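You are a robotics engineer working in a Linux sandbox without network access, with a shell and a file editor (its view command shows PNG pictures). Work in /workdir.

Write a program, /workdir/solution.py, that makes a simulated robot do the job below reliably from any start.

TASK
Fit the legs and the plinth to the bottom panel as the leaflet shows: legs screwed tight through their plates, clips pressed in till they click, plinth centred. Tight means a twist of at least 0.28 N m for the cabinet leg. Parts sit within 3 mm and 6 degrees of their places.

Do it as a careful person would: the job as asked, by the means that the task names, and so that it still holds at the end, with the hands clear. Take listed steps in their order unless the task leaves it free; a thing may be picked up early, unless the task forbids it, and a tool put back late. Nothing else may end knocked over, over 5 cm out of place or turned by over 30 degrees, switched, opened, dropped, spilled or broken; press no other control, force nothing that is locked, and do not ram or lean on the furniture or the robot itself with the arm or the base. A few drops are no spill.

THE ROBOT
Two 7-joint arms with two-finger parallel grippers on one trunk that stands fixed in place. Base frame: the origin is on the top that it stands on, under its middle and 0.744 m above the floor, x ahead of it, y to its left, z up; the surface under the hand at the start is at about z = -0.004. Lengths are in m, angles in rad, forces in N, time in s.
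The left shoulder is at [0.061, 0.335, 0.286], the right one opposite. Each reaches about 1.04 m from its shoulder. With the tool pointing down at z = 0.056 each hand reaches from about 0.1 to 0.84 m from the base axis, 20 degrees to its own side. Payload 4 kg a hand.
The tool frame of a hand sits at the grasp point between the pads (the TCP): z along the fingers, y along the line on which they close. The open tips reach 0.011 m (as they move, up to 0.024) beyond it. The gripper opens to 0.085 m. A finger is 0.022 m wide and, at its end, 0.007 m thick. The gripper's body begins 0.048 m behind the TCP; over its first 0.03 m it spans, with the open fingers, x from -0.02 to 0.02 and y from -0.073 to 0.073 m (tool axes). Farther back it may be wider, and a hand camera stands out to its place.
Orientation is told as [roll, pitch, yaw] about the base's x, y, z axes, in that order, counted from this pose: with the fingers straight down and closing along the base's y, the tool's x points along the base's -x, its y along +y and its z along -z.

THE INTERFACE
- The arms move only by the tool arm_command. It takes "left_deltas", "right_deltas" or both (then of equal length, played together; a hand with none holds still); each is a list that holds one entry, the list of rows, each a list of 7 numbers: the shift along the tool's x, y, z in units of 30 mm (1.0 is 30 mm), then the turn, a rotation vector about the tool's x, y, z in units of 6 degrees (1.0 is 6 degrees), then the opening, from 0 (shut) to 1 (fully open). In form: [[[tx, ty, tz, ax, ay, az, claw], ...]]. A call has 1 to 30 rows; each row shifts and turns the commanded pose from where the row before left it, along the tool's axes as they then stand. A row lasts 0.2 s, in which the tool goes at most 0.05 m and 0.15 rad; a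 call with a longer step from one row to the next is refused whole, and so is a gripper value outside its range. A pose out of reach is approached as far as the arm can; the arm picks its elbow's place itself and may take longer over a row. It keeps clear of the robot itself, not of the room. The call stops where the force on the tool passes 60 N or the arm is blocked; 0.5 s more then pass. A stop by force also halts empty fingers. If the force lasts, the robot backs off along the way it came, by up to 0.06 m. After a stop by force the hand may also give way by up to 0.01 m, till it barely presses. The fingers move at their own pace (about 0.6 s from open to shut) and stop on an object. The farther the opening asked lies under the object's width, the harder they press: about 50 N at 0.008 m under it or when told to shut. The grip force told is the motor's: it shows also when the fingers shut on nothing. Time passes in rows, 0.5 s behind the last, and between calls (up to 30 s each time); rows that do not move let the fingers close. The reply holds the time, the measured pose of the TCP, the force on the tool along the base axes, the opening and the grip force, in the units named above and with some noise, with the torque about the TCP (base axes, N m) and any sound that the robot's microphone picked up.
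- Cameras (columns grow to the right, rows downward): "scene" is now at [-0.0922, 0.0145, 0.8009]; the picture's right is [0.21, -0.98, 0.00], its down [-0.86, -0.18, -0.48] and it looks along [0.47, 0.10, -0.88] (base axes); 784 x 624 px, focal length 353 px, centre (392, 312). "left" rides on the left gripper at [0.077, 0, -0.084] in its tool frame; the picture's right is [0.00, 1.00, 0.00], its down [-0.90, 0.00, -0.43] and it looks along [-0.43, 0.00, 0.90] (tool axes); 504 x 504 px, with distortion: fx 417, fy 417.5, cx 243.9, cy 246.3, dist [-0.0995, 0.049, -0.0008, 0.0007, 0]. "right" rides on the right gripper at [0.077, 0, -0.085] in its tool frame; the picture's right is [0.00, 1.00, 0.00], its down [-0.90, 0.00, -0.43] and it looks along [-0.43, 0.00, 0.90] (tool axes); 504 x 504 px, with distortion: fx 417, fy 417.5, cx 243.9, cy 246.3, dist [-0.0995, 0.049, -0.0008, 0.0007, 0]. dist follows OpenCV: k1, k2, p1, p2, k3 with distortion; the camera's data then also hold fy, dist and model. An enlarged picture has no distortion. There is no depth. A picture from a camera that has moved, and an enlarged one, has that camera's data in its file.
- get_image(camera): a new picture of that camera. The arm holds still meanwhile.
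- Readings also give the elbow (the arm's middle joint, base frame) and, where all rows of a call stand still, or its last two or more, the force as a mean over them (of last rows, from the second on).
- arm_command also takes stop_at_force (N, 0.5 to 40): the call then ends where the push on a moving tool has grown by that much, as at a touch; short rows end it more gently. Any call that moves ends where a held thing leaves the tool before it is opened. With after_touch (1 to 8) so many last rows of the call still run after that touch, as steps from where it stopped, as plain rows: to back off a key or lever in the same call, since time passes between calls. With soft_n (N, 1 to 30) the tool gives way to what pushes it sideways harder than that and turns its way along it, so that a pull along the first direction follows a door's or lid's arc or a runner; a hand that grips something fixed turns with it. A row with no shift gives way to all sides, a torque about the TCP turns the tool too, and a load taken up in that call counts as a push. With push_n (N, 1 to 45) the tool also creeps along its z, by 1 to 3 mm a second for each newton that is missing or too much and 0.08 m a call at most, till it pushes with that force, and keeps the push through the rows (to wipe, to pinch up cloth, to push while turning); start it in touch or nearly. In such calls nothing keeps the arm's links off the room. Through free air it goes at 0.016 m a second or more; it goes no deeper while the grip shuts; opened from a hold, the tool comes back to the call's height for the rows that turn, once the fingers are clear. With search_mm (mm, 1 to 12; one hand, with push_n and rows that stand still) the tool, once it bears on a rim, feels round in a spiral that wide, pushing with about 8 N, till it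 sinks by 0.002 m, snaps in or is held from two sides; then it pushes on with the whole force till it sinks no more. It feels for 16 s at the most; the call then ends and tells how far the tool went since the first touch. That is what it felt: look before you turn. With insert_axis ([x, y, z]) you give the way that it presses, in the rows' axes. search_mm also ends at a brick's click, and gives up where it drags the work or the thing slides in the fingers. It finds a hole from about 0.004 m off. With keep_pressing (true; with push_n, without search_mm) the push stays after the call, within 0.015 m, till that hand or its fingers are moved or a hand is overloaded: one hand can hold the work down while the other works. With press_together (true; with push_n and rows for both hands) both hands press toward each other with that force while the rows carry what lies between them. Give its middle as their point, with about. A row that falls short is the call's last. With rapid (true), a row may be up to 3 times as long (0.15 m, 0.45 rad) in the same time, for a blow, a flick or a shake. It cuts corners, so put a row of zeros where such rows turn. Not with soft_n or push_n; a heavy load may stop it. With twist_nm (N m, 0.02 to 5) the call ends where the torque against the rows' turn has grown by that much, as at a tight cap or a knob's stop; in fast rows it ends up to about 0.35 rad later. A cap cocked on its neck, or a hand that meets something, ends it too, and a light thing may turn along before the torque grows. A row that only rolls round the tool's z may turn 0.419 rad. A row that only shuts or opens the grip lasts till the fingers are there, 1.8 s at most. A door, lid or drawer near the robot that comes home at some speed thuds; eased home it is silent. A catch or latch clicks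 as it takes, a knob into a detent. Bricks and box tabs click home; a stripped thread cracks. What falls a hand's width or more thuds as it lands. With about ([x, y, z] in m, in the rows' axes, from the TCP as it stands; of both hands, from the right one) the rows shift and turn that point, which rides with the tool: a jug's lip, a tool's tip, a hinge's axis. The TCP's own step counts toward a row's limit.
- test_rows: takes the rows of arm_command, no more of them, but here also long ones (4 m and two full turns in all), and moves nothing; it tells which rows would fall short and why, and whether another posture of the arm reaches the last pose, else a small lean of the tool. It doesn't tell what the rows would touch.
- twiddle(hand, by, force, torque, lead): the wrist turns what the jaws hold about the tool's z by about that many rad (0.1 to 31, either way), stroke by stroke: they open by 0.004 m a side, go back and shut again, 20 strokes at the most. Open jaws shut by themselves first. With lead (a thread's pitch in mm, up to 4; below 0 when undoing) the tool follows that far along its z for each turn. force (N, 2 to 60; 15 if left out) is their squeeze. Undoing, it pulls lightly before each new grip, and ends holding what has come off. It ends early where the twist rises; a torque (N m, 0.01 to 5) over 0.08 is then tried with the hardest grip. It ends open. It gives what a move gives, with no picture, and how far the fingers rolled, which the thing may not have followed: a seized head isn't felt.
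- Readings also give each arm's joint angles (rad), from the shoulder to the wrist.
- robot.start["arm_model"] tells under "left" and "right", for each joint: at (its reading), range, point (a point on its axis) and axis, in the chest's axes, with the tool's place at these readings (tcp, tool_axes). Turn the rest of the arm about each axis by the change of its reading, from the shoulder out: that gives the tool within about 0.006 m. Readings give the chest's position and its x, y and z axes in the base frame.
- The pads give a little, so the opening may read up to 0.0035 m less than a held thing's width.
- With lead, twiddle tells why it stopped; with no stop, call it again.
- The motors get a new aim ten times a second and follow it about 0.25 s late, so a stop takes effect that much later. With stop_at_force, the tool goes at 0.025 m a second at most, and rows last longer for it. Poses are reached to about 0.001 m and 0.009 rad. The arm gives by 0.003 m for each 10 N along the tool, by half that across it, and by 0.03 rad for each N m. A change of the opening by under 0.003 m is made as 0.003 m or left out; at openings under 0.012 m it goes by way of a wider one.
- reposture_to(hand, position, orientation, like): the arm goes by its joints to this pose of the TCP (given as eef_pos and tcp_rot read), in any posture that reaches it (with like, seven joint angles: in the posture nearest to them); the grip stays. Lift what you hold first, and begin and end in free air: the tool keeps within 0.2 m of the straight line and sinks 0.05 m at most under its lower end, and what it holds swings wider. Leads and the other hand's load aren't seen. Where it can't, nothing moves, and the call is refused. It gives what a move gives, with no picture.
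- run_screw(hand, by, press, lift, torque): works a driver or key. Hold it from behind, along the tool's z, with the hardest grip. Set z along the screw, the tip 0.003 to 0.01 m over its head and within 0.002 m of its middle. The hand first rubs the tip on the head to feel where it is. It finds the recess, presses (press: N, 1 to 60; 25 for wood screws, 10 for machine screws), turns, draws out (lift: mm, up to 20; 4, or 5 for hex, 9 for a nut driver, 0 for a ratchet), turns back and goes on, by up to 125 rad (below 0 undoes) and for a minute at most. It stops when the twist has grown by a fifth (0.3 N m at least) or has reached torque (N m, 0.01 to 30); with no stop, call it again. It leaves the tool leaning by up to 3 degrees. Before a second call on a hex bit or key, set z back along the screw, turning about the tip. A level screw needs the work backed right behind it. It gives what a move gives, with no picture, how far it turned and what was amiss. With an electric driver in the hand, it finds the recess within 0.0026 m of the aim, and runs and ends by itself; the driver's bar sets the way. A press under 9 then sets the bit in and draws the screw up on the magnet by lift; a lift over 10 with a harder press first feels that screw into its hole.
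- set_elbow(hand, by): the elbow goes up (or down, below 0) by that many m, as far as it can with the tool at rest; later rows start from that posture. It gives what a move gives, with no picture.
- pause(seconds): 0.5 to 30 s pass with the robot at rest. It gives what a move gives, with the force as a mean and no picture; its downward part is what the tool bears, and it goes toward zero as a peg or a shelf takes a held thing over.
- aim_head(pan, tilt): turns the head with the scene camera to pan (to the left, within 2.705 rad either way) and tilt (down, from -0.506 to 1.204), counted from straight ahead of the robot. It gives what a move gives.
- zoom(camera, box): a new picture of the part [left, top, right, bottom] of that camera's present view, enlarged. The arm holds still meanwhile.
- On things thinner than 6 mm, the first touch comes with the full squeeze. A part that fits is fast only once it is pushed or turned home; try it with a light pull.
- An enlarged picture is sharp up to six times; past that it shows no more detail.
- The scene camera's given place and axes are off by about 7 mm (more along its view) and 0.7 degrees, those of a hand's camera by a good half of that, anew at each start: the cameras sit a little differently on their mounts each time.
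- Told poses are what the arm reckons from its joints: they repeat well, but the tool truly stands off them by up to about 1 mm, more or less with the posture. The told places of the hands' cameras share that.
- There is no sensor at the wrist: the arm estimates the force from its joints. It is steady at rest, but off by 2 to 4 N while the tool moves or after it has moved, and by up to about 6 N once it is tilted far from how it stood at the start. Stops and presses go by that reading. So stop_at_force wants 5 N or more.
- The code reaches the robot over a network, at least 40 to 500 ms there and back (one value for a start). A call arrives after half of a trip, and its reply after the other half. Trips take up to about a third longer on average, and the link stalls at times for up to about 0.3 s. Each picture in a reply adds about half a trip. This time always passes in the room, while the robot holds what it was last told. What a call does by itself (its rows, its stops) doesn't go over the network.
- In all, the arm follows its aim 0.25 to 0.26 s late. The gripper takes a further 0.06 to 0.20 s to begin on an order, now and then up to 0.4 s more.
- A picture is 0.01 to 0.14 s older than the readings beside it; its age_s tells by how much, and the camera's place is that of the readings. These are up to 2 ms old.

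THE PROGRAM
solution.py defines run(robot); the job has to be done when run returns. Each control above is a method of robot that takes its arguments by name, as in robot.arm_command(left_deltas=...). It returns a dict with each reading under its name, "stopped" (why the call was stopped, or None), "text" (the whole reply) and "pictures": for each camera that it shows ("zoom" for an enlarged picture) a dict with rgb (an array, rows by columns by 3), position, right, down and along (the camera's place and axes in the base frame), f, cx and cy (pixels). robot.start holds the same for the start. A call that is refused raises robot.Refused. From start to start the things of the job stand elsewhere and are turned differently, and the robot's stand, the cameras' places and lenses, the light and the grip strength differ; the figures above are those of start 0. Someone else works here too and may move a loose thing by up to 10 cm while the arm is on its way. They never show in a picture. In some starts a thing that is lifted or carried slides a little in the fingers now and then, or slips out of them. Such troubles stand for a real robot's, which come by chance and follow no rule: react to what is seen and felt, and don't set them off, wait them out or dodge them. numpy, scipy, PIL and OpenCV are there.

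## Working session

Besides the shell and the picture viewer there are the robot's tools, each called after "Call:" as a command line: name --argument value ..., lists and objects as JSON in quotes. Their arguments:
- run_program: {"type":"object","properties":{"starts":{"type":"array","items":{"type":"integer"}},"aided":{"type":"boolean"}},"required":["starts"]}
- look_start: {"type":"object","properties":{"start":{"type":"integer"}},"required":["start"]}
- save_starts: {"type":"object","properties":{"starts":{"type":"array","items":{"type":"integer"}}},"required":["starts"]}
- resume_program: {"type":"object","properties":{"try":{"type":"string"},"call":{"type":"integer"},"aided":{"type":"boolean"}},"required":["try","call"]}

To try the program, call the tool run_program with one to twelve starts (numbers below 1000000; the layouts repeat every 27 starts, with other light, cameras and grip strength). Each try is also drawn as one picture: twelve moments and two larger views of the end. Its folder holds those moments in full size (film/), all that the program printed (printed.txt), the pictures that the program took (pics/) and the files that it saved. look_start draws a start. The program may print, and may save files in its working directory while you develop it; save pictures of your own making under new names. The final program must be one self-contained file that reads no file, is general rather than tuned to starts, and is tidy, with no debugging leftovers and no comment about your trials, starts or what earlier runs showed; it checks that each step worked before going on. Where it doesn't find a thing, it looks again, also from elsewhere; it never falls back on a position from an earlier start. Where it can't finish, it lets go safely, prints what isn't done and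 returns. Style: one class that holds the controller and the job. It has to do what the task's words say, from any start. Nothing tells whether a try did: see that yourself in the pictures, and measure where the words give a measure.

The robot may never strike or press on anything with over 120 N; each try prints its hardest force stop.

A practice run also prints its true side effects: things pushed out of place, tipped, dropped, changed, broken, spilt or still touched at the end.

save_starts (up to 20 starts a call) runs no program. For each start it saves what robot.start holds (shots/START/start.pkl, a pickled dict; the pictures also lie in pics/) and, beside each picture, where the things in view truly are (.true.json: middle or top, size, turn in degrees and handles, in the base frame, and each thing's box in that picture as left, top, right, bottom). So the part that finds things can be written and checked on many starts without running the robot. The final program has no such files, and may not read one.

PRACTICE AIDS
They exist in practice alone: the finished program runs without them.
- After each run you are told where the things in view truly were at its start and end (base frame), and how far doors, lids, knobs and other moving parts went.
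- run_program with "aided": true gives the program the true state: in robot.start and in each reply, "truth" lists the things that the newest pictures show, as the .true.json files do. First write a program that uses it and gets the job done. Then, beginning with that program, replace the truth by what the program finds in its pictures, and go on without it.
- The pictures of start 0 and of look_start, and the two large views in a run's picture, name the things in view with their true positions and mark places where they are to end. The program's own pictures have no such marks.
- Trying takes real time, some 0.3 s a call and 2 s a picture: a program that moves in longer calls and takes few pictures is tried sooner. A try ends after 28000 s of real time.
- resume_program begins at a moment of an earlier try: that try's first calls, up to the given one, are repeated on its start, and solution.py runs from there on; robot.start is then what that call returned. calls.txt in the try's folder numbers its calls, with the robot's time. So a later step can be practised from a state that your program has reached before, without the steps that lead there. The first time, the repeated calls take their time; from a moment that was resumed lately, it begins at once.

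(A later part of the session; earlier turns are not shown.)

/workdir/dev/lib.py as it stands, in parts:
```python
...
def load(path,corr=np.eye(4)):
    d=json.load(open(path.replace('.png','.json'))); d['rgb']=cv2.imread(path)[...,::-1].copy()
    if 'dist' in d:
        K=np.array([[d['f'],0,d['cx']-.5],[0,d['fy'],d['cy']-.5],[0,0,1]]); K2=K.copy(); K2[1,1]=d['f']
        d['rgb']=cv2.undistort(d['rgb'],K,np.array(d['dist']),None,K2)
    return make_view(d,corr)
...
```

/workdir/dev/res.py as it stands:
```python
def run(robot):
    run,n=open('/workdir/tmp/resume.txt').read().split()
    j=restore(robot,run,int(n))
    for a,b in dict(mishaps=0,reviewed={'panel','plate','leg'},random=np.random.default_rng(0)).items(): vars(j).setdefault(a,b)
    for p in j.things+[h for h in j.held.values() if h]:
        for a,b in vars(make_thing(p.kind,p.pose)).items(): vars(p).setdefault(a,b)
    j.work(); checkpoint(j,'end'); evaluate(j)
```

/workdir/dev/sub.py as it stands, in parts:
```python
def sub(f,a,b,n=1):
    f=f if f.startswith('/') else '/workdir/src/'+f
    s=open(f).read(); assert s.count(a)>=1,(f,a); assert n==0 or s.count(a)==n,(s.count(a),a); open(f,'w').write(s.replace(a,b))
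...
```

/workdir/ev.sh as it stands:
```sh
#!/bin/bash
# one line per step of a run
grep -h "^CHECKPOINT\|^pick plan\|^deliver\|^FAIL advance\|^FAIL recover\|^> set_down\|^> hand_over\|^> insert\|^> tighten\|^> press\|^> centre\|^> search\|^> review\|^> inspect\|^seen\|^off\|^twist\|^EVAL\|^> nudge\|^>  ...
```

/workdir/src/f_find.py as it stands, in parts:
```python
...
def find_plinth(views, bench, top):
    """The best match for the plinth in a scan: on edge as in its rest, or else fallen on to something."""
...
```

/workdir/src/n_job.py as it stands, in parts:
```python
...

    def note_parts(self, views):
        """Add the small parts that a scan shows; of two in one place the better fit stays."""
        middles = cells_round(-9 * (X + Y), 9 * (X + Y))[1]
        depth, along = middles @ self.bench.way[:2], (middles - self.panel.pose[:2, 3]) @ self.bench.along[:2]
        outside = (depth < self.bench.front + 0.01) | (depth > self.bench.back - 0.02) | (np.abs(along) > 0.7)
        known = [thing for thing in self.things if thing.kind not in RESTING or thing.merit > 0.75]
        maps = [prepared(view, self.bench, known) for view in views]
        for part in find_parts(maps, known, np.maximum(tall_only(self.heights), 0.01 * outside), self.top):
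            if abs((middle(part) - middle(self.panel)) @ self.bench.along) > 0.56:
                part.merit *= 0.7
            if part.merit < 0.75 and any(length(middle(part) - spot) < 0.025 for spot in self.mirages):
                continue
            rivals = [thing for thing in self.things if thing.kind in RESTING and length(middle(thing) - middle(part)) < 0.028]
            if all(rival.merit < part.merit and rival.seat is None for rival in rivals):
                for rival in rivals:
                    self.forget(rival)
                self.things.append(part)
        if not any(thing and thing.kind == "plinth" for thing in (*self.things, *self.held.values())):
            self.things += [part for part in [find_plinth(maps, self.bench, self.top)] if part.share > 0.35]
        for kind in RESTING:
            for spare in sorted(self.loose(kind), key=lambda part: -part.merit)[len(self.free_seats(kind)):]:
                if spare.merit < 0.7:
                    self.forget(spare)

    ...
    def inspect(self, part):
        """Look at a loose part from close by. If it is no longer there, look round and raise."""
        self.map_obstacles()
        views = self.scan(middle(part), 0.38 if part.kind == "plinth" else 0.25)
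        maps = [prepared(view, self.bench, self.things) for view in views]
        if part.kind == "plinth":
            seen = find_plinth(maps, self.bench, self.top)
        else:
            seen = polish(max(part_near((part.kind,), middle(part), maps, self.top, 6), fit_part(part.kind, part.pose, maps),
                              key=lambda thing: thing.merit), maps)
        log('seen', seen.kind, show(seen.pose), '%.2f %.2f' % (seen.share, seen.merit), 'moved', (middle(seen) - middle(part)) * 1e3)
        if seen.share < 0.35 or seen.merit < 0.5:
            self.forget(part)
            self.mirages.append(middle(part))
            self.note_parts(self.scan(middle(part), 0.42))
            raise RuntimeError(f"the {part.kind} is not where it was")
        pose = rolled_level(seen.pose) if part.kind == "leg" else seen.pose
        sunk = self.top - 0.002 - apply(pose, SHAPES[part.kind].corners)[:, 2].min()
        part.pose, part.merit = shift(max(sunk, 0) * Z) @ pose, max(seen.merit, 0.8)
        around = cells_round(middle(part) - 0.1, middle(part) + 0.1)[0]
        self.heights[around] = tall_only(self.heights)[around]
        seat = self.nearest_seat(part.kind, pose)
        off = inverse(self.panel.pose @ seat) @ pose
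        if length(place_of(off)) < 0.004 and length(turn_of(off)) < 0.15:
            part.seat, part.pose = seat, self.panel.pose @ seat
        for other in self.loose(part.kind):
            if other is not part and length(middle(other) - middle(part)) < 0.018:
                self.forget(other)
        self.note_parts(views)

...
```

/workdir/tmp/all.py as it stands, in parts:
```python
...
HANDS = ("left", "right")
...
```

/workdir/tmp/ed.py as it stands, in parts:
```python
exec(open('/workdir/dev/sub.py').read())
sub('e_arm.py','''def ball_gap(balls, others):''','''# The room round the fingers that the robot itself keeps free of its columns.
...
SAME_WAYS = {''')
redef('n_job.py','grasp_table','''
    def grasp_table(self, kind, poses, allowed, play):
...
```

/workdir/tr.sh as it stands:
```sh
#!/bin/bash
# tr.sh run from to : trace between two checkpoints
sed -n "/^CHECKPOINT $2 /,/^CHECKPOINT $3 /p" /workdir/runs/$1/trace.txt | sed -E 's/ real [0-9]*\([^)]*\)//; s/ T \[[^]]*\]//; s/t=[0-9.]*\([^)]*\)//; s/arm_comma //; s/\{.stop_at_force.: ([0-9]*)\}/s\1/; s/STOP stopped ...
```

```bash
cd /workdir && python3 - <<'EOF'
exec(open('dev/sub.py').read())
sub('n_job.py','''for part in [find_plinth(maps, self.bench, self.top)] if part.share > 0.35]''','''for part in [find_plinth(maps, self.bench, self.top)] if self.credible(part)]''')
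sub('n_job.py','''        if seen.share < 0.35 or seen.merit < 0.5:
''','''        if not self.credible(seen):
''')
sub('n_job.py','''    def note_parts(self, views):
''','''    def credible(self, part):
        """Whether a fit is good enough to act on; much on the bench has straight edges like the plinth's."""
        return part.share > 0.35 and part.merit > (max(0.85 - 0.04 * self.mishaps, 0.6) if part.kind == "plinth" else 0.5)

    def note_parts(self, views):
''')
sub('/workdir/dev/res.py',"""    run,n=open('/workdir/tmp/resume.txt').read().split()
""","""    def _off(l):
        s=_pickle.load(open('/workdir/runs/%s/ck_%s.pkl'%tuple(l),'rb'))['state']
        return sum(np.abs(np.array(s[h+'_joint angles'])-robot.start[h+'_joint angles']).sum() for h in HANDS)
    run,n=min((l.split() for l in open('/workdir/tmp/resume.txt') if l.strip()),key=_off)
""")
EOF
printf "026_start44 724\n026_start48 870\n026_start59 642\n" > tmp/resume.txt; ./build.sh dev/trace.py dev/res.py; ./tr.sh 026_start44 706 724
```

```text
CHECKPOINT 706 clip
view 184 right look_at
in hand p=(0.2 -0.2 0.3) r=(-0.1 -0.2 0.1) 0.77
view 185 right look_at
in hand p=(-0.4 -0.2 -0.1) r=(0.0 -0.0 -0.1) 0.78
view 186 right insert
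#711  r p [0.2462 -0.0911 0.0717] F [1.9 -2.0 0.9] w 0.0186 76.0 s8  
view 187 right insert
panel p=(1.2 -0.2 0.8) r=(-0.0 0.0 0.1) 0.94
#713  r p [0.2479 -0.0905 0.0554] F [1.2 -0.3 2.3] w 0.0186 75.5   
#714  r p [0.2477 -0.0905 0.0558] F [1.2 -0.3 2.3] w 0.0186 75.5   
#715  r p [0.2479 -0.0903 0.0459] F [0.8 -1.2 2.5] w 0.0186 75.5 s7 STOP 
SHORT [-0.0776  0.4096  2.5447]
view 188 right look_at
in hand p=(-0.1 -0.0 0.1) r=(-0.3 -0.1 0.1) 0.77
off p=(0.1 -0.2 2.7) r=(-0.1 -0.3 0.1)
#717  r p [0.2481 -0.0903 0.0459] F [0.4 -1.6 10.0] w 0.0186 75.7   
#718  r p [0.2482 -0.0903 0.0458] F [0.4 -1.8 20.1] w 0.0186 74.8   
#719  r p [0.2483 -0.0903 0.0458] F [0.1 -2.8 28.1] w 0.0186 75.9   
#720  r p [0.2484 -0.0903 0.0457] F [0.2 -3.0 38.2] w 0.0186 75.7   
#721  r p [0.2487 -0.0906 0.0459] F [0.5 -2.7 45.7] w 0.0186 75.6   
#722  r p [0.2488 -0.0907 0.0459] F [-1.3 -0.3 53.1] w 0.0186 76.1   
#723  r p [0.2486 -0.0907 0.0457] F [1.2 -1.1 1.4] w 0.0255 0.0   
#724  r p [0.2462 -0.0938 0.1007] F [2.2 0.7 0.2] w 0.0255 0.0   
CHECKPOINT 724 clip
```

Call:
resume_program --try "026_start44" --call 724 --aided true

```text
start 44: the program ran to its end; ended at 4359 s after 2050 calls; force stops 0; side effects: none; picture: runs/027_start44/film.png
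truly, at the start (base frame, m): bottom panel middle [0.292, 0.0, 0.0], turned 9.0 degrees; leg plate middle [0.271, 0.503, 0.006], turned -176.0 degrees; leg plate middle [0.38, 0.311, 0.012], turned -81.0 degrees; leg plate middle [0.138, 0.213, 0.006], turned 97.0 degrees; leg plate middle [0.306, 0.299, 0.012], turned -81.0 degrees; plinth board middle [0.488, 0.127, 0.036], turned -87.0 degrees; cabinet leg middle [0.513, -0.251, 0.009], turned 76.0 degrees; cabinet leg middle [0.485, -0.163, 0.009], turned 26.0 degrees; cabinet leg middle [0.214, -0.26, 0.009], turned 175.0 degrees; cabinet leg middle [0.288, -0.438, 0.009], turned -180.0 degrees; plinth clip middle [0.53, 0.318, 0.002], turned 45.0 degrees; plinth rest middle [0.488, 0.127, 0.005], turned -87.0 degrees; leg holder middle [0.388, -0.248, 0.012], turned -77.0 degrees; leaflet middle [0.668, -0.187, 0.125], turned -81.0 degrees; bush plate middle [0.427, -0.583, -0.002], turned -81.0 degrees; plate holder middle [0.301, 0.333, -0.001], turned -81.0 degrees
truly, at the end (base frame, m): bottom panel middle [0.289, 0.008, 0.0], turned 8.0 degrees; leg plate middle [0.175, -0.058, 0.014], turned -173.0 degrees; leg plate middle [0.402, 0.074, 0.014], turned 8.0 degrees; leg plate middle [0.161, 0.041, 0.014], turned -173.0 degrees; leg plate middle [0.416, -0.025, 0.014], turned 7.0 degrees; plinth board middle [0.522, 0.298, 0.03], turned 30.0 degrees; cabinet leg middle [0.185, -0.057, 0.044], turned 34.0 degrees; cabinet leg middle [0.393, 0.073, 0.044], turned 125.0 degrees; cabinet leg middle [0.407, -0.026, 0.044], turned -136.0 degrees; cabinet leg middle [0.171, 0.042, 0.044], turned -34.0 degrees; plinth clip middle [0.251, -0.086, 0.017], turned -175.0 degrees; plinth clip middle [0.35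, -0.072, 0.017], turned 7.0 degrees; plinth rest middle [0.488, 0.127, 0.005], turned -86.0 degrees; plate holder middle [0.301, 0.332, -0.001], turned -82.0 degrees; leg holder middle [0.388, -0.248, 0.012], turned -78.0 degrees
Trying again: the plinth is not where it was
Trying again: the plinth is not where it was
Trying again: the plinth does not go in
Trying again: no clear way for the left arm
Trying again: the plinth does not go in
Trying again: the plinth does not go in
Trying again: the plinth does not go in
Trying again: the plinth does not go in
Trying again: the plinth does not go in
Trying again: the plinth does not go in
Trying again: the plinth does not go in
Trying again: the plinth does not go in
Trying again: the plinth does not go in
Trying again: the plinth does not go in
Trying again: the plinth does not go in
Trying again: the plinth does not go in
Trying again: no clear way for the left arm
Trying again: the plinth does not go in
Trying again: the plinth does not go in
Trying again: the plinth does not go in
Trying again: the plinth does not go in
Trying again: the plinth does not go in
Trying again: the plinth does not go in
Trying again: the plinth does not go in
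Trying again: no clear way for the left arm
Trying again: the plinth does not go in
Trying again: the plinth does not go in
Trying again: the plinth does not go in
Trying again: the plinth does not go in
Not done: plinth
EVAL  plate xy0.8 z0 leg xy0.2 z0 clip xy0.8 z1 plinth xy437.0 z20
```

```bash
cd /workdir; ./ev.sh 027_start44 | head -14 | cut -c1-260
```

```text
#724 clip review
731 clip press
741 plinth @0.589,-0.137 0.17/0.38 !! the plinth is not where it was
754 plinth search @0.581,-0.254 0.48/0.67 !! the plinth is not where it was
779 plinth search @0.488,0.127 0.78/1.04 pick l 1.2/2.5
804 plinth insert (0.3 1.0 14.9) (0.9 1.8 15.3) (-0.3 0.0 17.0) (0.0 2.3 14.6) (-0.2 -1.2 18.3) (0.5 2.8 14.1) (-0.3 -1.7 18.6) (0.1 2.5 15.4) (-0.6 -2.7 18.3) !! the plinth does not go in
884 plinth insert !! no clear way for the left arm
889 plinth [5 61 None] insert (-0.9 -0.1 16.7) (0.1 2.5 14.9) (-0.6 -0.9 16.6) (0.3 1.2 15.0) (-0.4 -1.3 17.8) (-0.9 1.4 15.9) (0.4 -1.6 17.9) (0.1 1.2 15.9) (-0.2 -1.3 18.0) !! the plinth does not go in
972 plinth insert (-0.1 2.2 15.1) (0.6 1.1 17.1) (-1.2 -0.3 18.1) (-1.4 2.4 16.0) (-0.8 -1.9 18.6) (0.7 2.2 16.1) (0.1 -1.8 18.4) (-0.6 2.3 16.0) (0.1 -3.1 18.3) !! the plinth does not go in
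1055 plinth insert (-0.0 0.4 17.7) (-0.5 2.5 14.2) (0.3 -2.2 17.6) (-0.6 2.3 16.0) (0.6 -1.8 18.0) (-0.7 2.2 16.0) (0.5 -2.6 18.4) (-0.0 2.1 16.1) (0.1 -2.4 18.1) !! the plinth does not go in
1135 plinth insert (0.3 -0.3 17.3) (-0.8 0.5 17.9) (-0.3 -1.1 18.2) (-0.3 2.7 16.2) (0.5 -2.0 18.4) (-0.4 2.4 16.1) (0.5 -1.9 18.7) (0.0 2.4 16.4) (-0.3 -3.2 18.4) !! the plinth does not go in
1219 plinth insert (-0.1 1.3 15.7) (1.5 1.3 16.0) (0.2 -0.3 18.0) (-0.7 1.2 15.9) (-0.1 -1.9 18.0) (0.3 1.6 16.2) (-0.8 -2.5 18.1) (-0.8 1.5 16.0) (-0.3 -2.8 18.1) !! the plinth does not go in
1300 plinth [21 62 None] insert (-0.5 1.7 15.3) (-0.4 1.8 15.5) (0.2 0.8 16.2) (0.2 2.0 15.2) (-1.1 -1.1 17.7) (-0.2 1.9 15.2) (-0.7 -2.1 18.0) (0.2 2.0 15.1) (-0.8 -2.5 17.7) !! the plinth does not go in
1380 plinth [24 64 None] insert (0.3 1.9 15.3) (0.0 1.4 15.7) (-0.4 -0.7 17.5) (-0.0 1.9 15.1) (-0.9 -1.3 17.8) (0.4 1.7 15.3) (-0.6 -1.7 17.6) (-0.1 2.0 15.8) (-0.1 -2.6 18.1) !! the plinth does not go in
```

View /workdir/runs/027_start44/film.png

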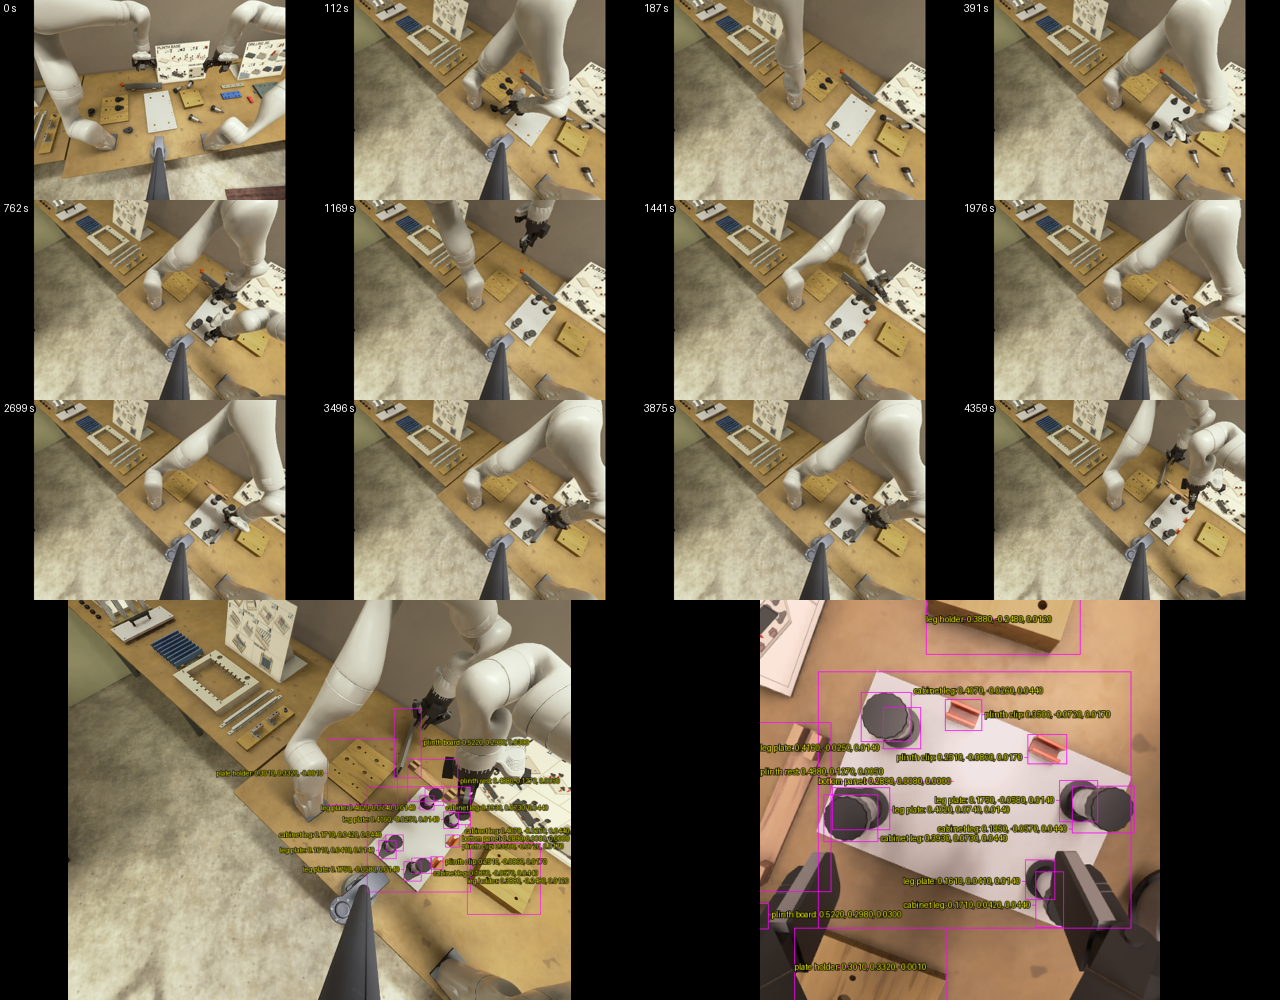

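```bash
cd /workdir && ./tr.sh 027_start44 724 741 150; ./tr.sh 027_start44 804 884 | head -60; cat src/b_shapes.py | sed -n 60,127p
```

```text
CHECKPOINT 724 clip
#726  r p [0.3238 -0.0205 0.275] F [1.4 -1.5 0.5] w 0.0851 0.1   
view 0 right scan
#728  r p [0.3238 0.0297 0.2736] F [0.5 -2.0 0.5] w 0.0851 0.0   
view 1 right scan
#730  r p [0.2731 -0.0218 0.2708] F [0.7 -0.6 -0.3] w 0.0851 0.0   
view 2 right scan
panel p=(-0.6 0.4 -0.1) r=(-0.0 0.0 0.0) 0.94
review clip p=(-0.3 0.3 -0.0) r=(0.0 -0.0 -0.8) 0.66
review clip p=(-0.4 0.2 -0.0) r=(-0.0 -0.0 -2.6) 0.72
CHECKPOINT 731 clip
#732  l p [0.5586 0.1185 0.9444] F [-1.0 1.5 -0.5] w 0.0 60.6   
view 3 left look_at
before grasp p=(1.6 -0.2 -0.0) r=(0.0 -0.0 -2.6) 0.86
#737  l p [0.2503 -0.0897 0.095] F [-1.3 0.7 -0.9] w 0.0 60.2   
view 4 left look_at
before grasp p=(1.6 -0.3 -0.0) r=(0.0 -0.0 -2.6) 0.83
#739  l p [0.2508 -0.0915 0.0602] F [0.6 0.4 0.4] w 0.0 60.9 s9  
#740  l p [0.2506 -0.0911 0.0559] F [-1.0 0.6 1.9] w 0.0 60.7 s6 STOP 
#741  l p [0.2507 -0.0909 0.1313] F [-1.1 -1.4 -1.0] w 0.0 60.5   
CHECKPOINT 741 plinth
CHECKPOINT 804 plinth
view 31 left look_at
in hand p=(-0.0 -0.2 -2.5) r=(0.3 0.4 0.0) 0.86
view 32 left look_at
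in hand p=(0.0 -0.2 0.6) r=(0.3 0.1 0.0) 0.86
view 33 left insert
#811  l p [0.2943 -0.0559 0.1959] F [-2.4 -1.3 -2.2] w 0.0099 76.0   
view 34 left insert
panel p=(0.1 -0.5 0.8) r=(0.0 0.0 -0.1) 0.94
#813  l p [0.2989 -0.0856 0.1955] F [0.5 0.3 -1.3] w 0.0099 75.6   
#814  l p [0.2989 -0.0854 0.1162] F [-1.9 0.0 -0.6] w 0.0099 75.5   
#815  l p [0.2989 -0.0855 0.1167] F [-1.8 0.1 -0.3] w 0.0099 76.1   
#816  l p [0.2986 -0.0863 0.1061] F [0.0 0.5 2.5] w 0.0099 74.8 s7 STOP 
SHORT [-0.2372 -0.8837 14.9223]
view 35 left look_at
in hand p=(0.0 -0.1 -0.0) r=(0.2 -0.3 0.1) 0.81
off p=(0.3 1.0 14.9) r=(0.0 -0.3 0.0)
#818  l p [0.2985 -0.0853 0.1164] F [-1.2 0.5 -1.5] w 0.0099 75.6   
view 36 left look_at
in hand p=(-0.0 -0.1 0.1) r=(0.1 -0.2 -0.0) 0.83
#820  l p [0.298 -0.0862 0.1159] F [-1.2 1.7 -1.6] w 0.0099 75.6   
#821  l p [0.2986 -0.0852 0.1158] F [-1.0 0.6 -0.6] w 0.0099 75.2   
#822  l p [0.2981 -0.0859 0.1162] F [-2.6 -1.2 -2.2] w 0.0099 75.4   
#823  l p [0.2979 -0.0869 0.1062] F [-0.9 -0.6 0.4] w 0.0099 75.7 s7 STOP 
SHORT [-0.2861 -1.0574 15.0962]
view 37 left look_at
in hand p=(0.0 -0.1 0.2) r=(0.2 0.1 0.0) 0.79
off p=(0.9 1.8 15.3) r=(0.2 -0.3 -0.1)
#825  l p [0.2981 -0.0853 0.1161] F [-2.0 -0.4 -1.8] w 0.0099 75.6   
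view 38 left look_at
in hand p=(-0.0 -0.2 -1.5) r=(0.0 0.5 -0.0) 0.84
#827  l p [0.2987 -0.0848 0.1166] F [-1.6 -0.7 -1.8] w 0.0099 75.4   
#828  l p [0.2987 -0.0848 0.1165] F [-1.2 -0.9 -1.4] w 0.0099 76.2   
#829  l p [0.2989 -0.084 0.1182] F [-2.0 0.7 -2.4] w 0.0099 75.9   
#830  l p [0.2989 -0.0847 0.1088] F [-0.5 -0.6 -0.3] w 0.0099 75.8 s7 STOP 
SHORT [ 0.1375 -0.3525 16.3139]
view 39 left look_at
in hand p=(-0.0 -0.1 0.7) r=(0.1 -0.1 -0.1) 0.84
off p=(-0.3 0.0 17.0) r=(0.3 0.1 0.4)
#832  l p [0.2982 -0.0834 0.1174] F [-3.3 -1.0 -1.1] w 0.0099 75.7   
view 40 left look_at
in hand p=(0.0 -0.1 0.4) r=(0.1 0.0 0.0) 0.80
#834  l p [0.2995 -0.0872 0.1172] F [-3.0 1.1 0.2] w 0.0099 75.4   
#835  l p [0.2984 -0.0864 0.117] F [-1.1 -1.0 -1.7] w 0.0099 75.7   
#836  l p [0.2992 -0.0864 0.1161] F [-0.9 -0.1 -1.8] w 0.0099 75.4   
#837  l p [0.2995 -0.0871 0.1058] F [-0.5 0.4 -0.3] w 0.0099 75.9 s7 STOP 
SHORT [ 0.6365 -0.6339 14.4132]
view 41 left look_at
in hand p=(-0.0 -0.1 0.2) r=(0.2 -0.1 -0.0) 0.82
off p=(0.0 2.3 14.6) r=(0.3 -0.5 -0.1)
#839  l p [0.299 -0.0858 0.1162] F [-0.6 -0.4 -2.3] w 0.0099 75.7   
view 42 left look_at
in hand p=(-0.0 -0.1 0.2) r=(0.1 -0.2 0.1) 0.85
#841  l p [0.2984 -0.0841 0.116] F [-2.0 0.1 -2.3] w 0.0099 75.4   
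#842  l p [0.2979 -0.0841 0.1158] F [-1.1 -0.2 -2.0] w 0.0099 75.6   
#843  l p [0.2986 -0.083 0.1166] F [-2.2 -0.2 -1.8] w 0.0099 75.6   
#844  l p [0.298 -0.0839 0.1089] F [-0.2 -0.9 -0.2] w 0.0099 76.0 s7 STOP 
SHORT [-0.204  -0.1961 17.9514]
view 43 left look_at
in hand p=(0.0 -0.1 0.3) r=(0.2 0.1 -0.1) 0.80
    outward = np.concatenate([hull.equations[:, :3] for hull in hulls])[pick]
    colour = np.concatenate([np.full(len(hull.simplices), c) for hull, (_, c) in zip(hulls, pieces)])[pick]
    return SimpleNamespace(
        solids=solids, pieces=[hull.points[hull.vertices] for hull in hulls],
        corners=np.vstack([hull.points[hull.vertices] for hull in hulls]),
        edge=rows[:, 0], along=rows[:, 1], n1=rows[:, 2], n2=rows[:, 3],
        sharp=~((0.8 < (rows[:, 2] * rows[:, 3]).sum(1)) & ((rows[:, 2] * rows[:, 3]).sum(1) < 0.9999)),
        skin=skin, outward=outward, colour=colour)


DARK, RED, PLAIN, WOOD = range(4)
SOCKETS = np.array([(x, y, 0) for x in (-112, 112) for y in (-50, 50)]) * 1e-3
CLIP_SEATS = np.array([(x, -88, 0) for x in (-50, 50)]) * 1e-3
PANEL_HOLES = ([(x * 1e3, y * 1e3, 0, 8, 1) for x, y, _ in SOCKETS]
               + [(x * 1e3 + np.sign(x) * 34, y * 1e3, 0, 3.5, 1) for x, y, _ in SOCKETS]
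               + [(x * 1e3 + side, y * 1e3, 0, 3.5, 1) for x, y, _ in CLIP_SEATS for side in (-11, 11)])

# Each part's origin lies on the face that bears when it is fitted; its z then points up.
SHAPES = {
    "panel": make_shape([(block((-160, 160), (-100, 100), (-16, 0)), PLAIN)], PANEL_HOLES, 6),
    "plate": make_shape(
        [(lathe([(24, 0), (24, 6)]), DARK), (lathe([(17, 6), (17, 20)]), DARK),
         (np.array([(x, s * y, z) for x, y in ((10, 20), (40, 10), (42, 8.6), (43, 6.2))
                    for s in (-1, 1) for z in (0, 6)]), DARK),
         (lathe([(6, -8), (7.5, -6.5), (7.5, 0)], sides=20), DARK),
         (lathe([(2, -8), (3, -6.5), (3, 0)], (34, 0), 12), DARK)],
        [(0, 0, 20, 4.6, 1), (0, 0, -8, 4.6, -1)]),
    "leg": make_shape(
        [(lathe([(3, -32), (3.9, -31), (3.9, 0)], sides=16), PLAIN), (lathe([(15, 0), (15, 48)]), PLAIN),
         (lathe([(20.7, 48), (20.7, 64)]), DARK)]),
    "clip": make_shape(
        [(block((-16.9, 16.9), ys, zs), RED)
         for ys, zs in (((-9.35, 9.35), (0.15, 4)), ((5.65, 9.35), (4, 23.85)), ((-9.35, -5.65), (4, 23.85)))]
        + [(lathe([(1.8, -7), (3, -5), (3, 0)], (x, 0), 12), RED) for x in (-11, 11)]),
    "plinth": make_shape([(block((-150, 150), (-5, 5), (0, 76)), PLAIN)], spacing=5),
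    "rest": make_shape([(block((-100, 100), (-18, 18), (-6, 20)), WOOD)], spacing=5),
    "plate holder": make_shape([(block((-100, 100), (-110, 110), (-14, 0)), WOOD)], spacing=6),
    "leg holder": make_shape([(block((-75, 75), (-75, 75), (-40, 0)), WOOD)], spacing=6),
    "column foot": make_shape([(block((-52, 52), (-52, 52), (0, 12)), DARK)], spacing=6),
}


def ends_of(shape):
    """The shape with only those edges that tell where it is along its x."""
    across = np.abs(shape.along[:, 0]) < 1e-6
    edges = {name: getattr(shape, name)[across] for name in ("edge", "along", "n1", "n2", "sharp")}
    return SimpleNamespace(**{**vars(shape), **edges})


def make_pads(opening):
    """The two finger pads in the tool's frame."""
    tip = finger_reach(opening) * 1e3
    arc = [(6 + 5 * np.cos(a), tip - 5 + 5 * np.sin(a)) for a in np.linspace(0, np.pi / 2, 6)] + [(11, tip - 37.5)]
    return make_shape([(np.array([(s * x, side * (opening * 500 + y), z) for x, z in arc for s in (-1, 1)
                                  for y in (0, 6.5)]), DARK) for side in (-1, 1)])


def finger_reach(opening):
    """How far the finger tips stand beyond the TCP: the pads swing on links of 57 mm."""
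    return np.sqrt(0.0572 ** 2 - (opening / 2 - 0.0053) ** 2) - 0.0326


def finger_blocks(opening):
    """Corners of blocks in the tool's frame that hold the fingers, as far as the hand's camera sees them."""
    y, z = opening * 500, finger_reach(opening) * 1e3
    blocks = [block((-11.3, 11.3), (y - 0.4, y + 7), (z - 38, z)), block((-8, 8), (y + 5, y + 15), (z - 45, z - 9)),
              np.vstack([block((-20, 20), (y - 0.5, y + 22), (z - 50, z - 37)), block((-20, 20), (5, 70), (-75,))])]
    return [corners * [1, side, 1] * 1e-3 for corners in blocks for side in (-1, 1)]
```

```bash
cd /workdir && grep -h "#740 \|#741 " runs/027_start44/trace.txt | cut -c1-420; echo; for r in runs/02[3-6]_start*; do grep -B7 "heard" $r/trace.txt | grep "heard\|^off" | sed -E 's/.* F \[([^]]*)\].*heard.: (.*)/F \1 \2/; s/^off p=//' | grep -B1 "snap\|click" | grep -v '^--' | cut -c1-60 | paste -sd'|' | sed "s#^#${r:5} #"; done | cut -c1-250; grep -h "^review clip" runs/02[3-6]_start*/trace.txt | sed -E 's/.*p=\(([^ ]*) ([^ ]*) .*r=\([^ ]* [^ ]* ([^)]*)\).*/\2,\3/' | uniq | paste -sd' '
```

```text
   #740 t=1528.7(+2.0) real 1988(+2.4) arm_comma l p [0.2506, -0.0911, 0.0559] F [-1.0, 0.6, 1.9] T [-0.08, -0.11, -0.02] w 0.0 60.7 {'stop_at_force': 6} STOP stopped in row 5 (left hand): the force on the tool changed by as much as was asked; the commanded pose now lies on the row's line, as far along as the tool got {'heard': 'snap', 'stopped in row 5 (left hand)': "the force on the tool changed by as much as was a
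   #741 t=1530.2(+1.5) real 1990(+1.6) arm_comma l p [0.2507, -0.0909, 0.1313] F [-1.1, -1.4, -1.0] T [0.14, -0.19, 0.07] w 0.0 60.5   

023_start0 (0.5 0.4 -1.9) r=(0.2 -0.4 0.2)|F -3.9, -4.0, 6.8 'snap'}|(-0.5 0.1 -1.9) r=(-0.1 -0.1 0.0)|F -2.4, -3.6, 7.7 'snap'}
023_start1 (-0.1 0.3 -0.4) r=(0.5 0.1 0.2)|F -2.0, -8.8, 20.7 'snap'}|F -2.4, -4.3, 34.6 'snap'}
023_start11 
023_start13 
023_start17 
023_start25 F 2.0, 2.6, -2.0 'snap', 'stopped in row 12 (right hand)': "|(-0.5 0.2 -2.3) r=(-0.2 -0.1 -0.1)|F -0.2, -1.4, 7.0 'snap'}
023_start26 
023_start3 
023_start4 
023_start6 
023_start7 
023_start8 
024_start2 
025_start31 (-0.4 0.1 -0.1) r=(0.5 0.0 -0.0)|F 0.2, -4.6, 20.7 'snap'}|(-0.3 0.4 -0.8) r=(0.2 -0.3 0.3)|F 0.3, -4.0, 24.4 'snap'}
025_start32 F 0.5, -1.2, 1.5 'snap', 'stopped in row 2 (right hand)': 't
025_start37 (-0.1 -0.7 1.4) r=(0.3 -0.1 0.1)|F 1.2, 3.7, 16.4 'snap'}|(-0.1 0.1 2.5) r=(-0.0 1.6 -0.5)|F 1.0, -0.7, 16.2 'snap'}
025_start38 (1.2 0.3 -0.8) r=(-0.0 -0.2 -0.3)|F -3.3, -5.0, 16.0 'snap'}|(-0.2 -0.5 0.8) r=(-0.0 0.0 -0.1)|F -3.4, -4.7, 21.7 'snap'}
025_start40 (0.1 0.3 -0.0) r=(0.1 -0.4 -0.0)|F -1.4, 2.3, 14.2 'snap'}|(0.1 -0.1 0.7) r=(-0.1 0.2 0.3)|F -1.2, -4.5, 12.5 'snap'}
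025_start41 (-0.1 0.6 -0.8) r=(-1.4 0.1 0.1)|F 0.1, -4.0, 16.0 'snap'}|(-0.2 -0.6 0.5) r=(-0.4 -0.4 0.1)|F -0.4, -5.9, 9.5 'snap'}
025_start42 (-0.0 0.0 1.2) r=(0.3 0.2 0.1)|F 0.0, -2.6, 10.0 'snap'}|(-0.6 0.2 1.1) r=(-0.1 -0.5 -0.1)|F -1.8, -2.7, 14.3 'snap'}
026_start43 (-0.3 0.9 0.7) r=(-0.0 0.1 0.1)|F -2.4, 2.2, 15.8 'snap'}|(-0.0 0.6 0.9) r=(0.2 0.0 -0.4)|F 1.4, -3.7, 16.0 'snap'}
026_start44 F 0.6, -0.7, 1.7 'snap', 'stopped in row 11 (right hand)': "
026_start45 F -0.6, 0.0, 1.0 'snap', 'stopped in row 12 (left hand)': "t|F -3.4, 0.4, -2.3 'snap', 'stopped in row 12 (right hand)': 
026_start46 F 3.3, -2.9, 2.5 'snap', 'stopped in row 12 (right hand)': "|F -0.2, -0.7, -1.9 'snap', 'stopped in row 12 (right hand)':
026_start47 (-0.4 -0.4 -0.2) r=(-0.1 0.1 0.2)|F 1.0, -2.4, 28.3 'snap'}|(-0.2 0.3 1.3) r=(-0.5 0.1 0.1)|F 0.3, -4.2, 23.1 'snap'}
026_start48 (-0.1 -0.0 -1.9) r=(0.2 -0.1 -0.0)|F 0.8, -1.5, 25.0 'snap'}
026_start58 F -2.6, -3.6, 37.8 'snap'}|F -1.3, 0.9, 35.9 'snap'}
026_start59 (0.5 0.3 0.7) r=(0.1 -0.0 0.1)|F 1.0, 2.3, 11.2 'snap'}
0.3,-0.7 0.3,-2.5 0.1,-0.8 0.2,-2.2 -0.0,-0.9 0.3,-1.7 0.3,-0.5 0.3,-1.3 0.3,-0.9 0.4,-1.7 -0.1,-0.5 0.1,-1.1 0.3,-1.4 0.3,-1.2 0.4,-1.6 -0.1,-0.4 0.2,-0.7 0.0,-1.3 0.4,-1.2 0.3,-1.8 0.2,-1.2 0.5,-1.7 0.2,-0.9 0.3,-1.4 0.3,-0.8 0.2,-1.6 0.4,2.2 0.2,-0.2 0.3,2.0 0.3,-0.4 0.0,2.9 0.0,-0.4 0.4,1.6 0.3,-0.6 0.3,1.2 0.0,-0.8 0.2,1.8 0.1,-0.7 0.3,2.2 0.2,-0.2 0.3,1.9 0.4,-0.0 0.3,2.0 0.2,-0.3 0.2,0.6 0.3,-0.5 0.3,1.9 0.2,-0.2 0.3,-0.2 0.3,-0.9 0.8,1.3 0.5,-0.0 0.0,-0.4 0.2,-1.3 0.3,1.1 0.1,-1.1
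```

```bash
cd /workdir && cat src/g_grasps.py; python3 dev/v.py 026_start44 185 187 188 189
```

```text
# ---------------------------------------------------------------- grasps and seats

def make_grasps(rows):
    """Grasps from rows of: the point gripped (mm), the jaws' turn, the tilt about them, width, cost, fit for fitting."""
    points, jaws, tilt, width, cost, final = map(np.array, zip(*rows))
    back = (0.009 - finger_reach(width * 1e-3))[:, None] * Z
    poses = shift(points * 1e-3) @ turn(np.radians(jaws)) @ turn(Y, np.radians(tilt)) @ FINGERS_DOWN @ shift(back)
    return SimpleNamespace(pose=poses, width=width * 1e-3, cost=cost, final=final)


# A positive tilt leans the hand so that its camera is on top.
GRASPS = {
    "plate": make_grasps(
        [((0, 0, 13.3 + 4 * np.cos(np.radians(tilt)) + 6 * abs(np.sin(np.radians(tilt)))), bearing * Z, tilt, 34,
          abs(tilt - 10) / 60 + 0.8 * max(np.cos(np.radians(bearing)) + 0.3, 0), -30 <= tilt <= 60)
         for bearing in range(0, 360, 15) for tilt in (-80, -30, -15, 0, 15, 30, 45, 60, 80)]
        + [((0, 0, 3), bearing * Z, tilt, 48, 1.5, False)
           for bearing in (-40, 0, 40, 140, 180, 220) for tilt in range(90, 271, 30)]),
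    "leg": make_grasps(
        [((0, 0, 57), 0 * Z, tilt, 41.4, abs(tilt + 35) / 100, -50 <= tilt <= -10) for tilt in range(-130, 131, 10)]
        + [((0, 0, 22), 0 * Z, tilt, 30, 1.5, False) for tilt in (-120, -90, -60, 60, 90, 120, 140)]
        + [((0, 0, -14), 0 * Z, tilt, 7.8, 2.5, False) for tilt in (-120, -90, 90, 120, 140)]
        + [((0, -14.5, 32), 90 * X, 0, 64, 3, False), ((0, 14.5, 32), -90 * X, 0, 64, 3, False)]),
    "clip": make_grasps(
        [(place_of(turn(Z, np.radians(bearing)) @ turn(Y, np.radians(tilt)), out * Z) + 12 * Z, bearing * Z, tilt, width,
          out / 10 + 0.5 * (tilt < 0), -45 <= tilt <= 65)
         for bearing, width in ((90, 34), (0, 19)) for tilt in range(-180, 180, 10) for out in (3, 6.5, 10)]
        + [(place_of(turn(X, np.radians(roll)) @ turn(Y, np.radians(tilt)), 3 * Z) + 8.5 * Z, roll * X, tilt, 31, 2, False)
           for roll in (-90, 90) for tilt in range(-90, 90, 15)]),
    "plinth": make_grasps(
        [((x, 0, 60), 0 * Z, tilt, 10, abs(x) / 60 + abs(tilt) / 40, True)
         for x in (-60, -30, 0, 30, 60) for tilt in (-30, -15, 0, 15, 30, 45)]
        + [((x, -5.5, 38), 90 * X, tilt, 76, 1 + abs(x) / 60, False) for x in (-30, 0, 30) for tilt in (0, 20)]),
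}
LEG_HOLDS = make_grasps([((0, 0, 57), 0 * Z, tilt, 41.4, abs(tilt) / 100, True) for tilt in range(-70, 71, 10)])
TWISTS = make_grasps([((0, 0, 52), 0 * Z, tilt, 41.4, abs(tilt) / 12, True) for tilt in (0, -10, 10, -20, 20, 30)])
PRESSES = make_grasps([((0, 0, 34.5 + abs(tilt) / 6), bearing * Z, tilt, 0, abs(bearing - 90) / 60 + abs(tilt) / 8, True)
                       for bearing in (45, 70, 90, 110, 135) for tilt in (0, -8, 8, -16, 16, 24)])
# How a part may be approached: the play beside each finger, the hand's turn out of line, and the added cost.
APPROACHES = ([(0.007, 0 * X, 0), (0.0025, 0 * X, 1)]
              + [(0.005, vector, 6) for vector in grid(0.26, 0, 0.26, step=0.25) if vector.any()])
SAME_WAYS = {"plate": turn(Z, [0]), "leg": turn(Z, np.arange(24) * np.pi / 12),
             "clip": turn(Z, [0, np.pi]), "plinth": turn(Z, [0, np.pi])}
SEATS = {"plate": shift(SOCKETS) @ turn(Z, np.pi * (SOCKETS[:, 0] < 0)), "leg": shift(SOCKETS + 0.02 * Z),
         "clip": shift(CLIP_SEATS), "plinth": shift([CLIP_SEATS.mean(0) + 0.004 * Z])}
# How far a part goes into its seat, and how far it still stands out before it is made fast.
DEPTH = {"plate": 0.008, "leg": 0.032, "clip": 0.007, "plinth": 0.02}
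PROUD = {"plate": 0.0, "leg": 0.004, "clip": 0.001, "plinth": 0.0}
# The offsets from its seat at which a part is tried, one after the other.
AROUND = shift(lathe([(0.0015, 0), (0.003, 0)], sides=6))
MISSES = {"plate": [*turn(Z, [0, 0, 0.05, -0.05]), *AROUND[:6]], "leg": [*turn(Z, [0, 0]), *AROUND],
          "clip": [*turn(Z, [0, 0]), *AROUND], "plinth": shift(np.outer([0, 1, -1, 2, -2, 3, -3, 4, -4], 0.0007 * Y))}


def lifted(tools, height):
    """The tool poses, raised along the way up between the jaws."""
    jaws = tools[..., :3, 1]
    return shift(height * unit(Z - jaws * jaws[..., 2:])) @ tools


def askew(grasps, vector):
    """The grasps, turned about the middle between the pads; a light part comes round as the fingers shut."""
    pads = shift(np.outer(finger_reach(grasps.width) - 0.009, Z))
    return SimpleNamespace(**{**vars(grasps), "pose": grasps.pose @ pads @ turn(vector) @ inverse(pads)})


def rolled_level(pose):
    """A leg's pose, turned about its own axis till its y is level."""
    return pose @ turn(Z, np.arctan2(pose[2, 1], pose[2, 0]))


def gripping_balls(width, play):
    """The hand's balls, with the fingers both open by the play and shut on that width."""
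    return np.vstack([hand_balls(min(width + 2 * play, FULL_OPENING)), hand_balls(width)[PAD_BALLS]])


def crowding(apart):
    """The cost of working with that gap between the arms."""
    return np.where(apart > 0.025, 25 * (0.08 - apart).clip(0), np.inf)


def passing_costs(kind, tool, width):
    """While one hand holds a part (tool: its pose on the part), the cost of the other's grasps, each way round."""
    grasps = GRASPS[kind]
    takers = SAME_WAYS[kind][:, None] @ grasps.pose
    facing, gap = takers[..., :3, 2] @ tool[:3, 2], np.zeros(takers.shape[:2])
    giver = carried_balls(gripping_balls(width, 0.007), tool)
    for width in np.unique(grasps.width):
        some = (facing < 0.35) & (grasps.width == width)
        if some.any():
            gap[some] = ball_gap(carried_balls(gripping_balls(width, 0.007), takers[some]), giver)
    return np.where(gap > 0.003, 250 * (0.007 - gap).clip(0), np.inf) + 0.5 * np.abs(facing + 0.2) + 4.5


@functools.cache
def passing_table(kind):
    """The cost of a hand-over from each grasp to each other."""
    return np.array([passing_costs(kind, *grasp).min(0) for grasp in zip(GRASPS[kind].pose, GRASPS[kind].width)])
```

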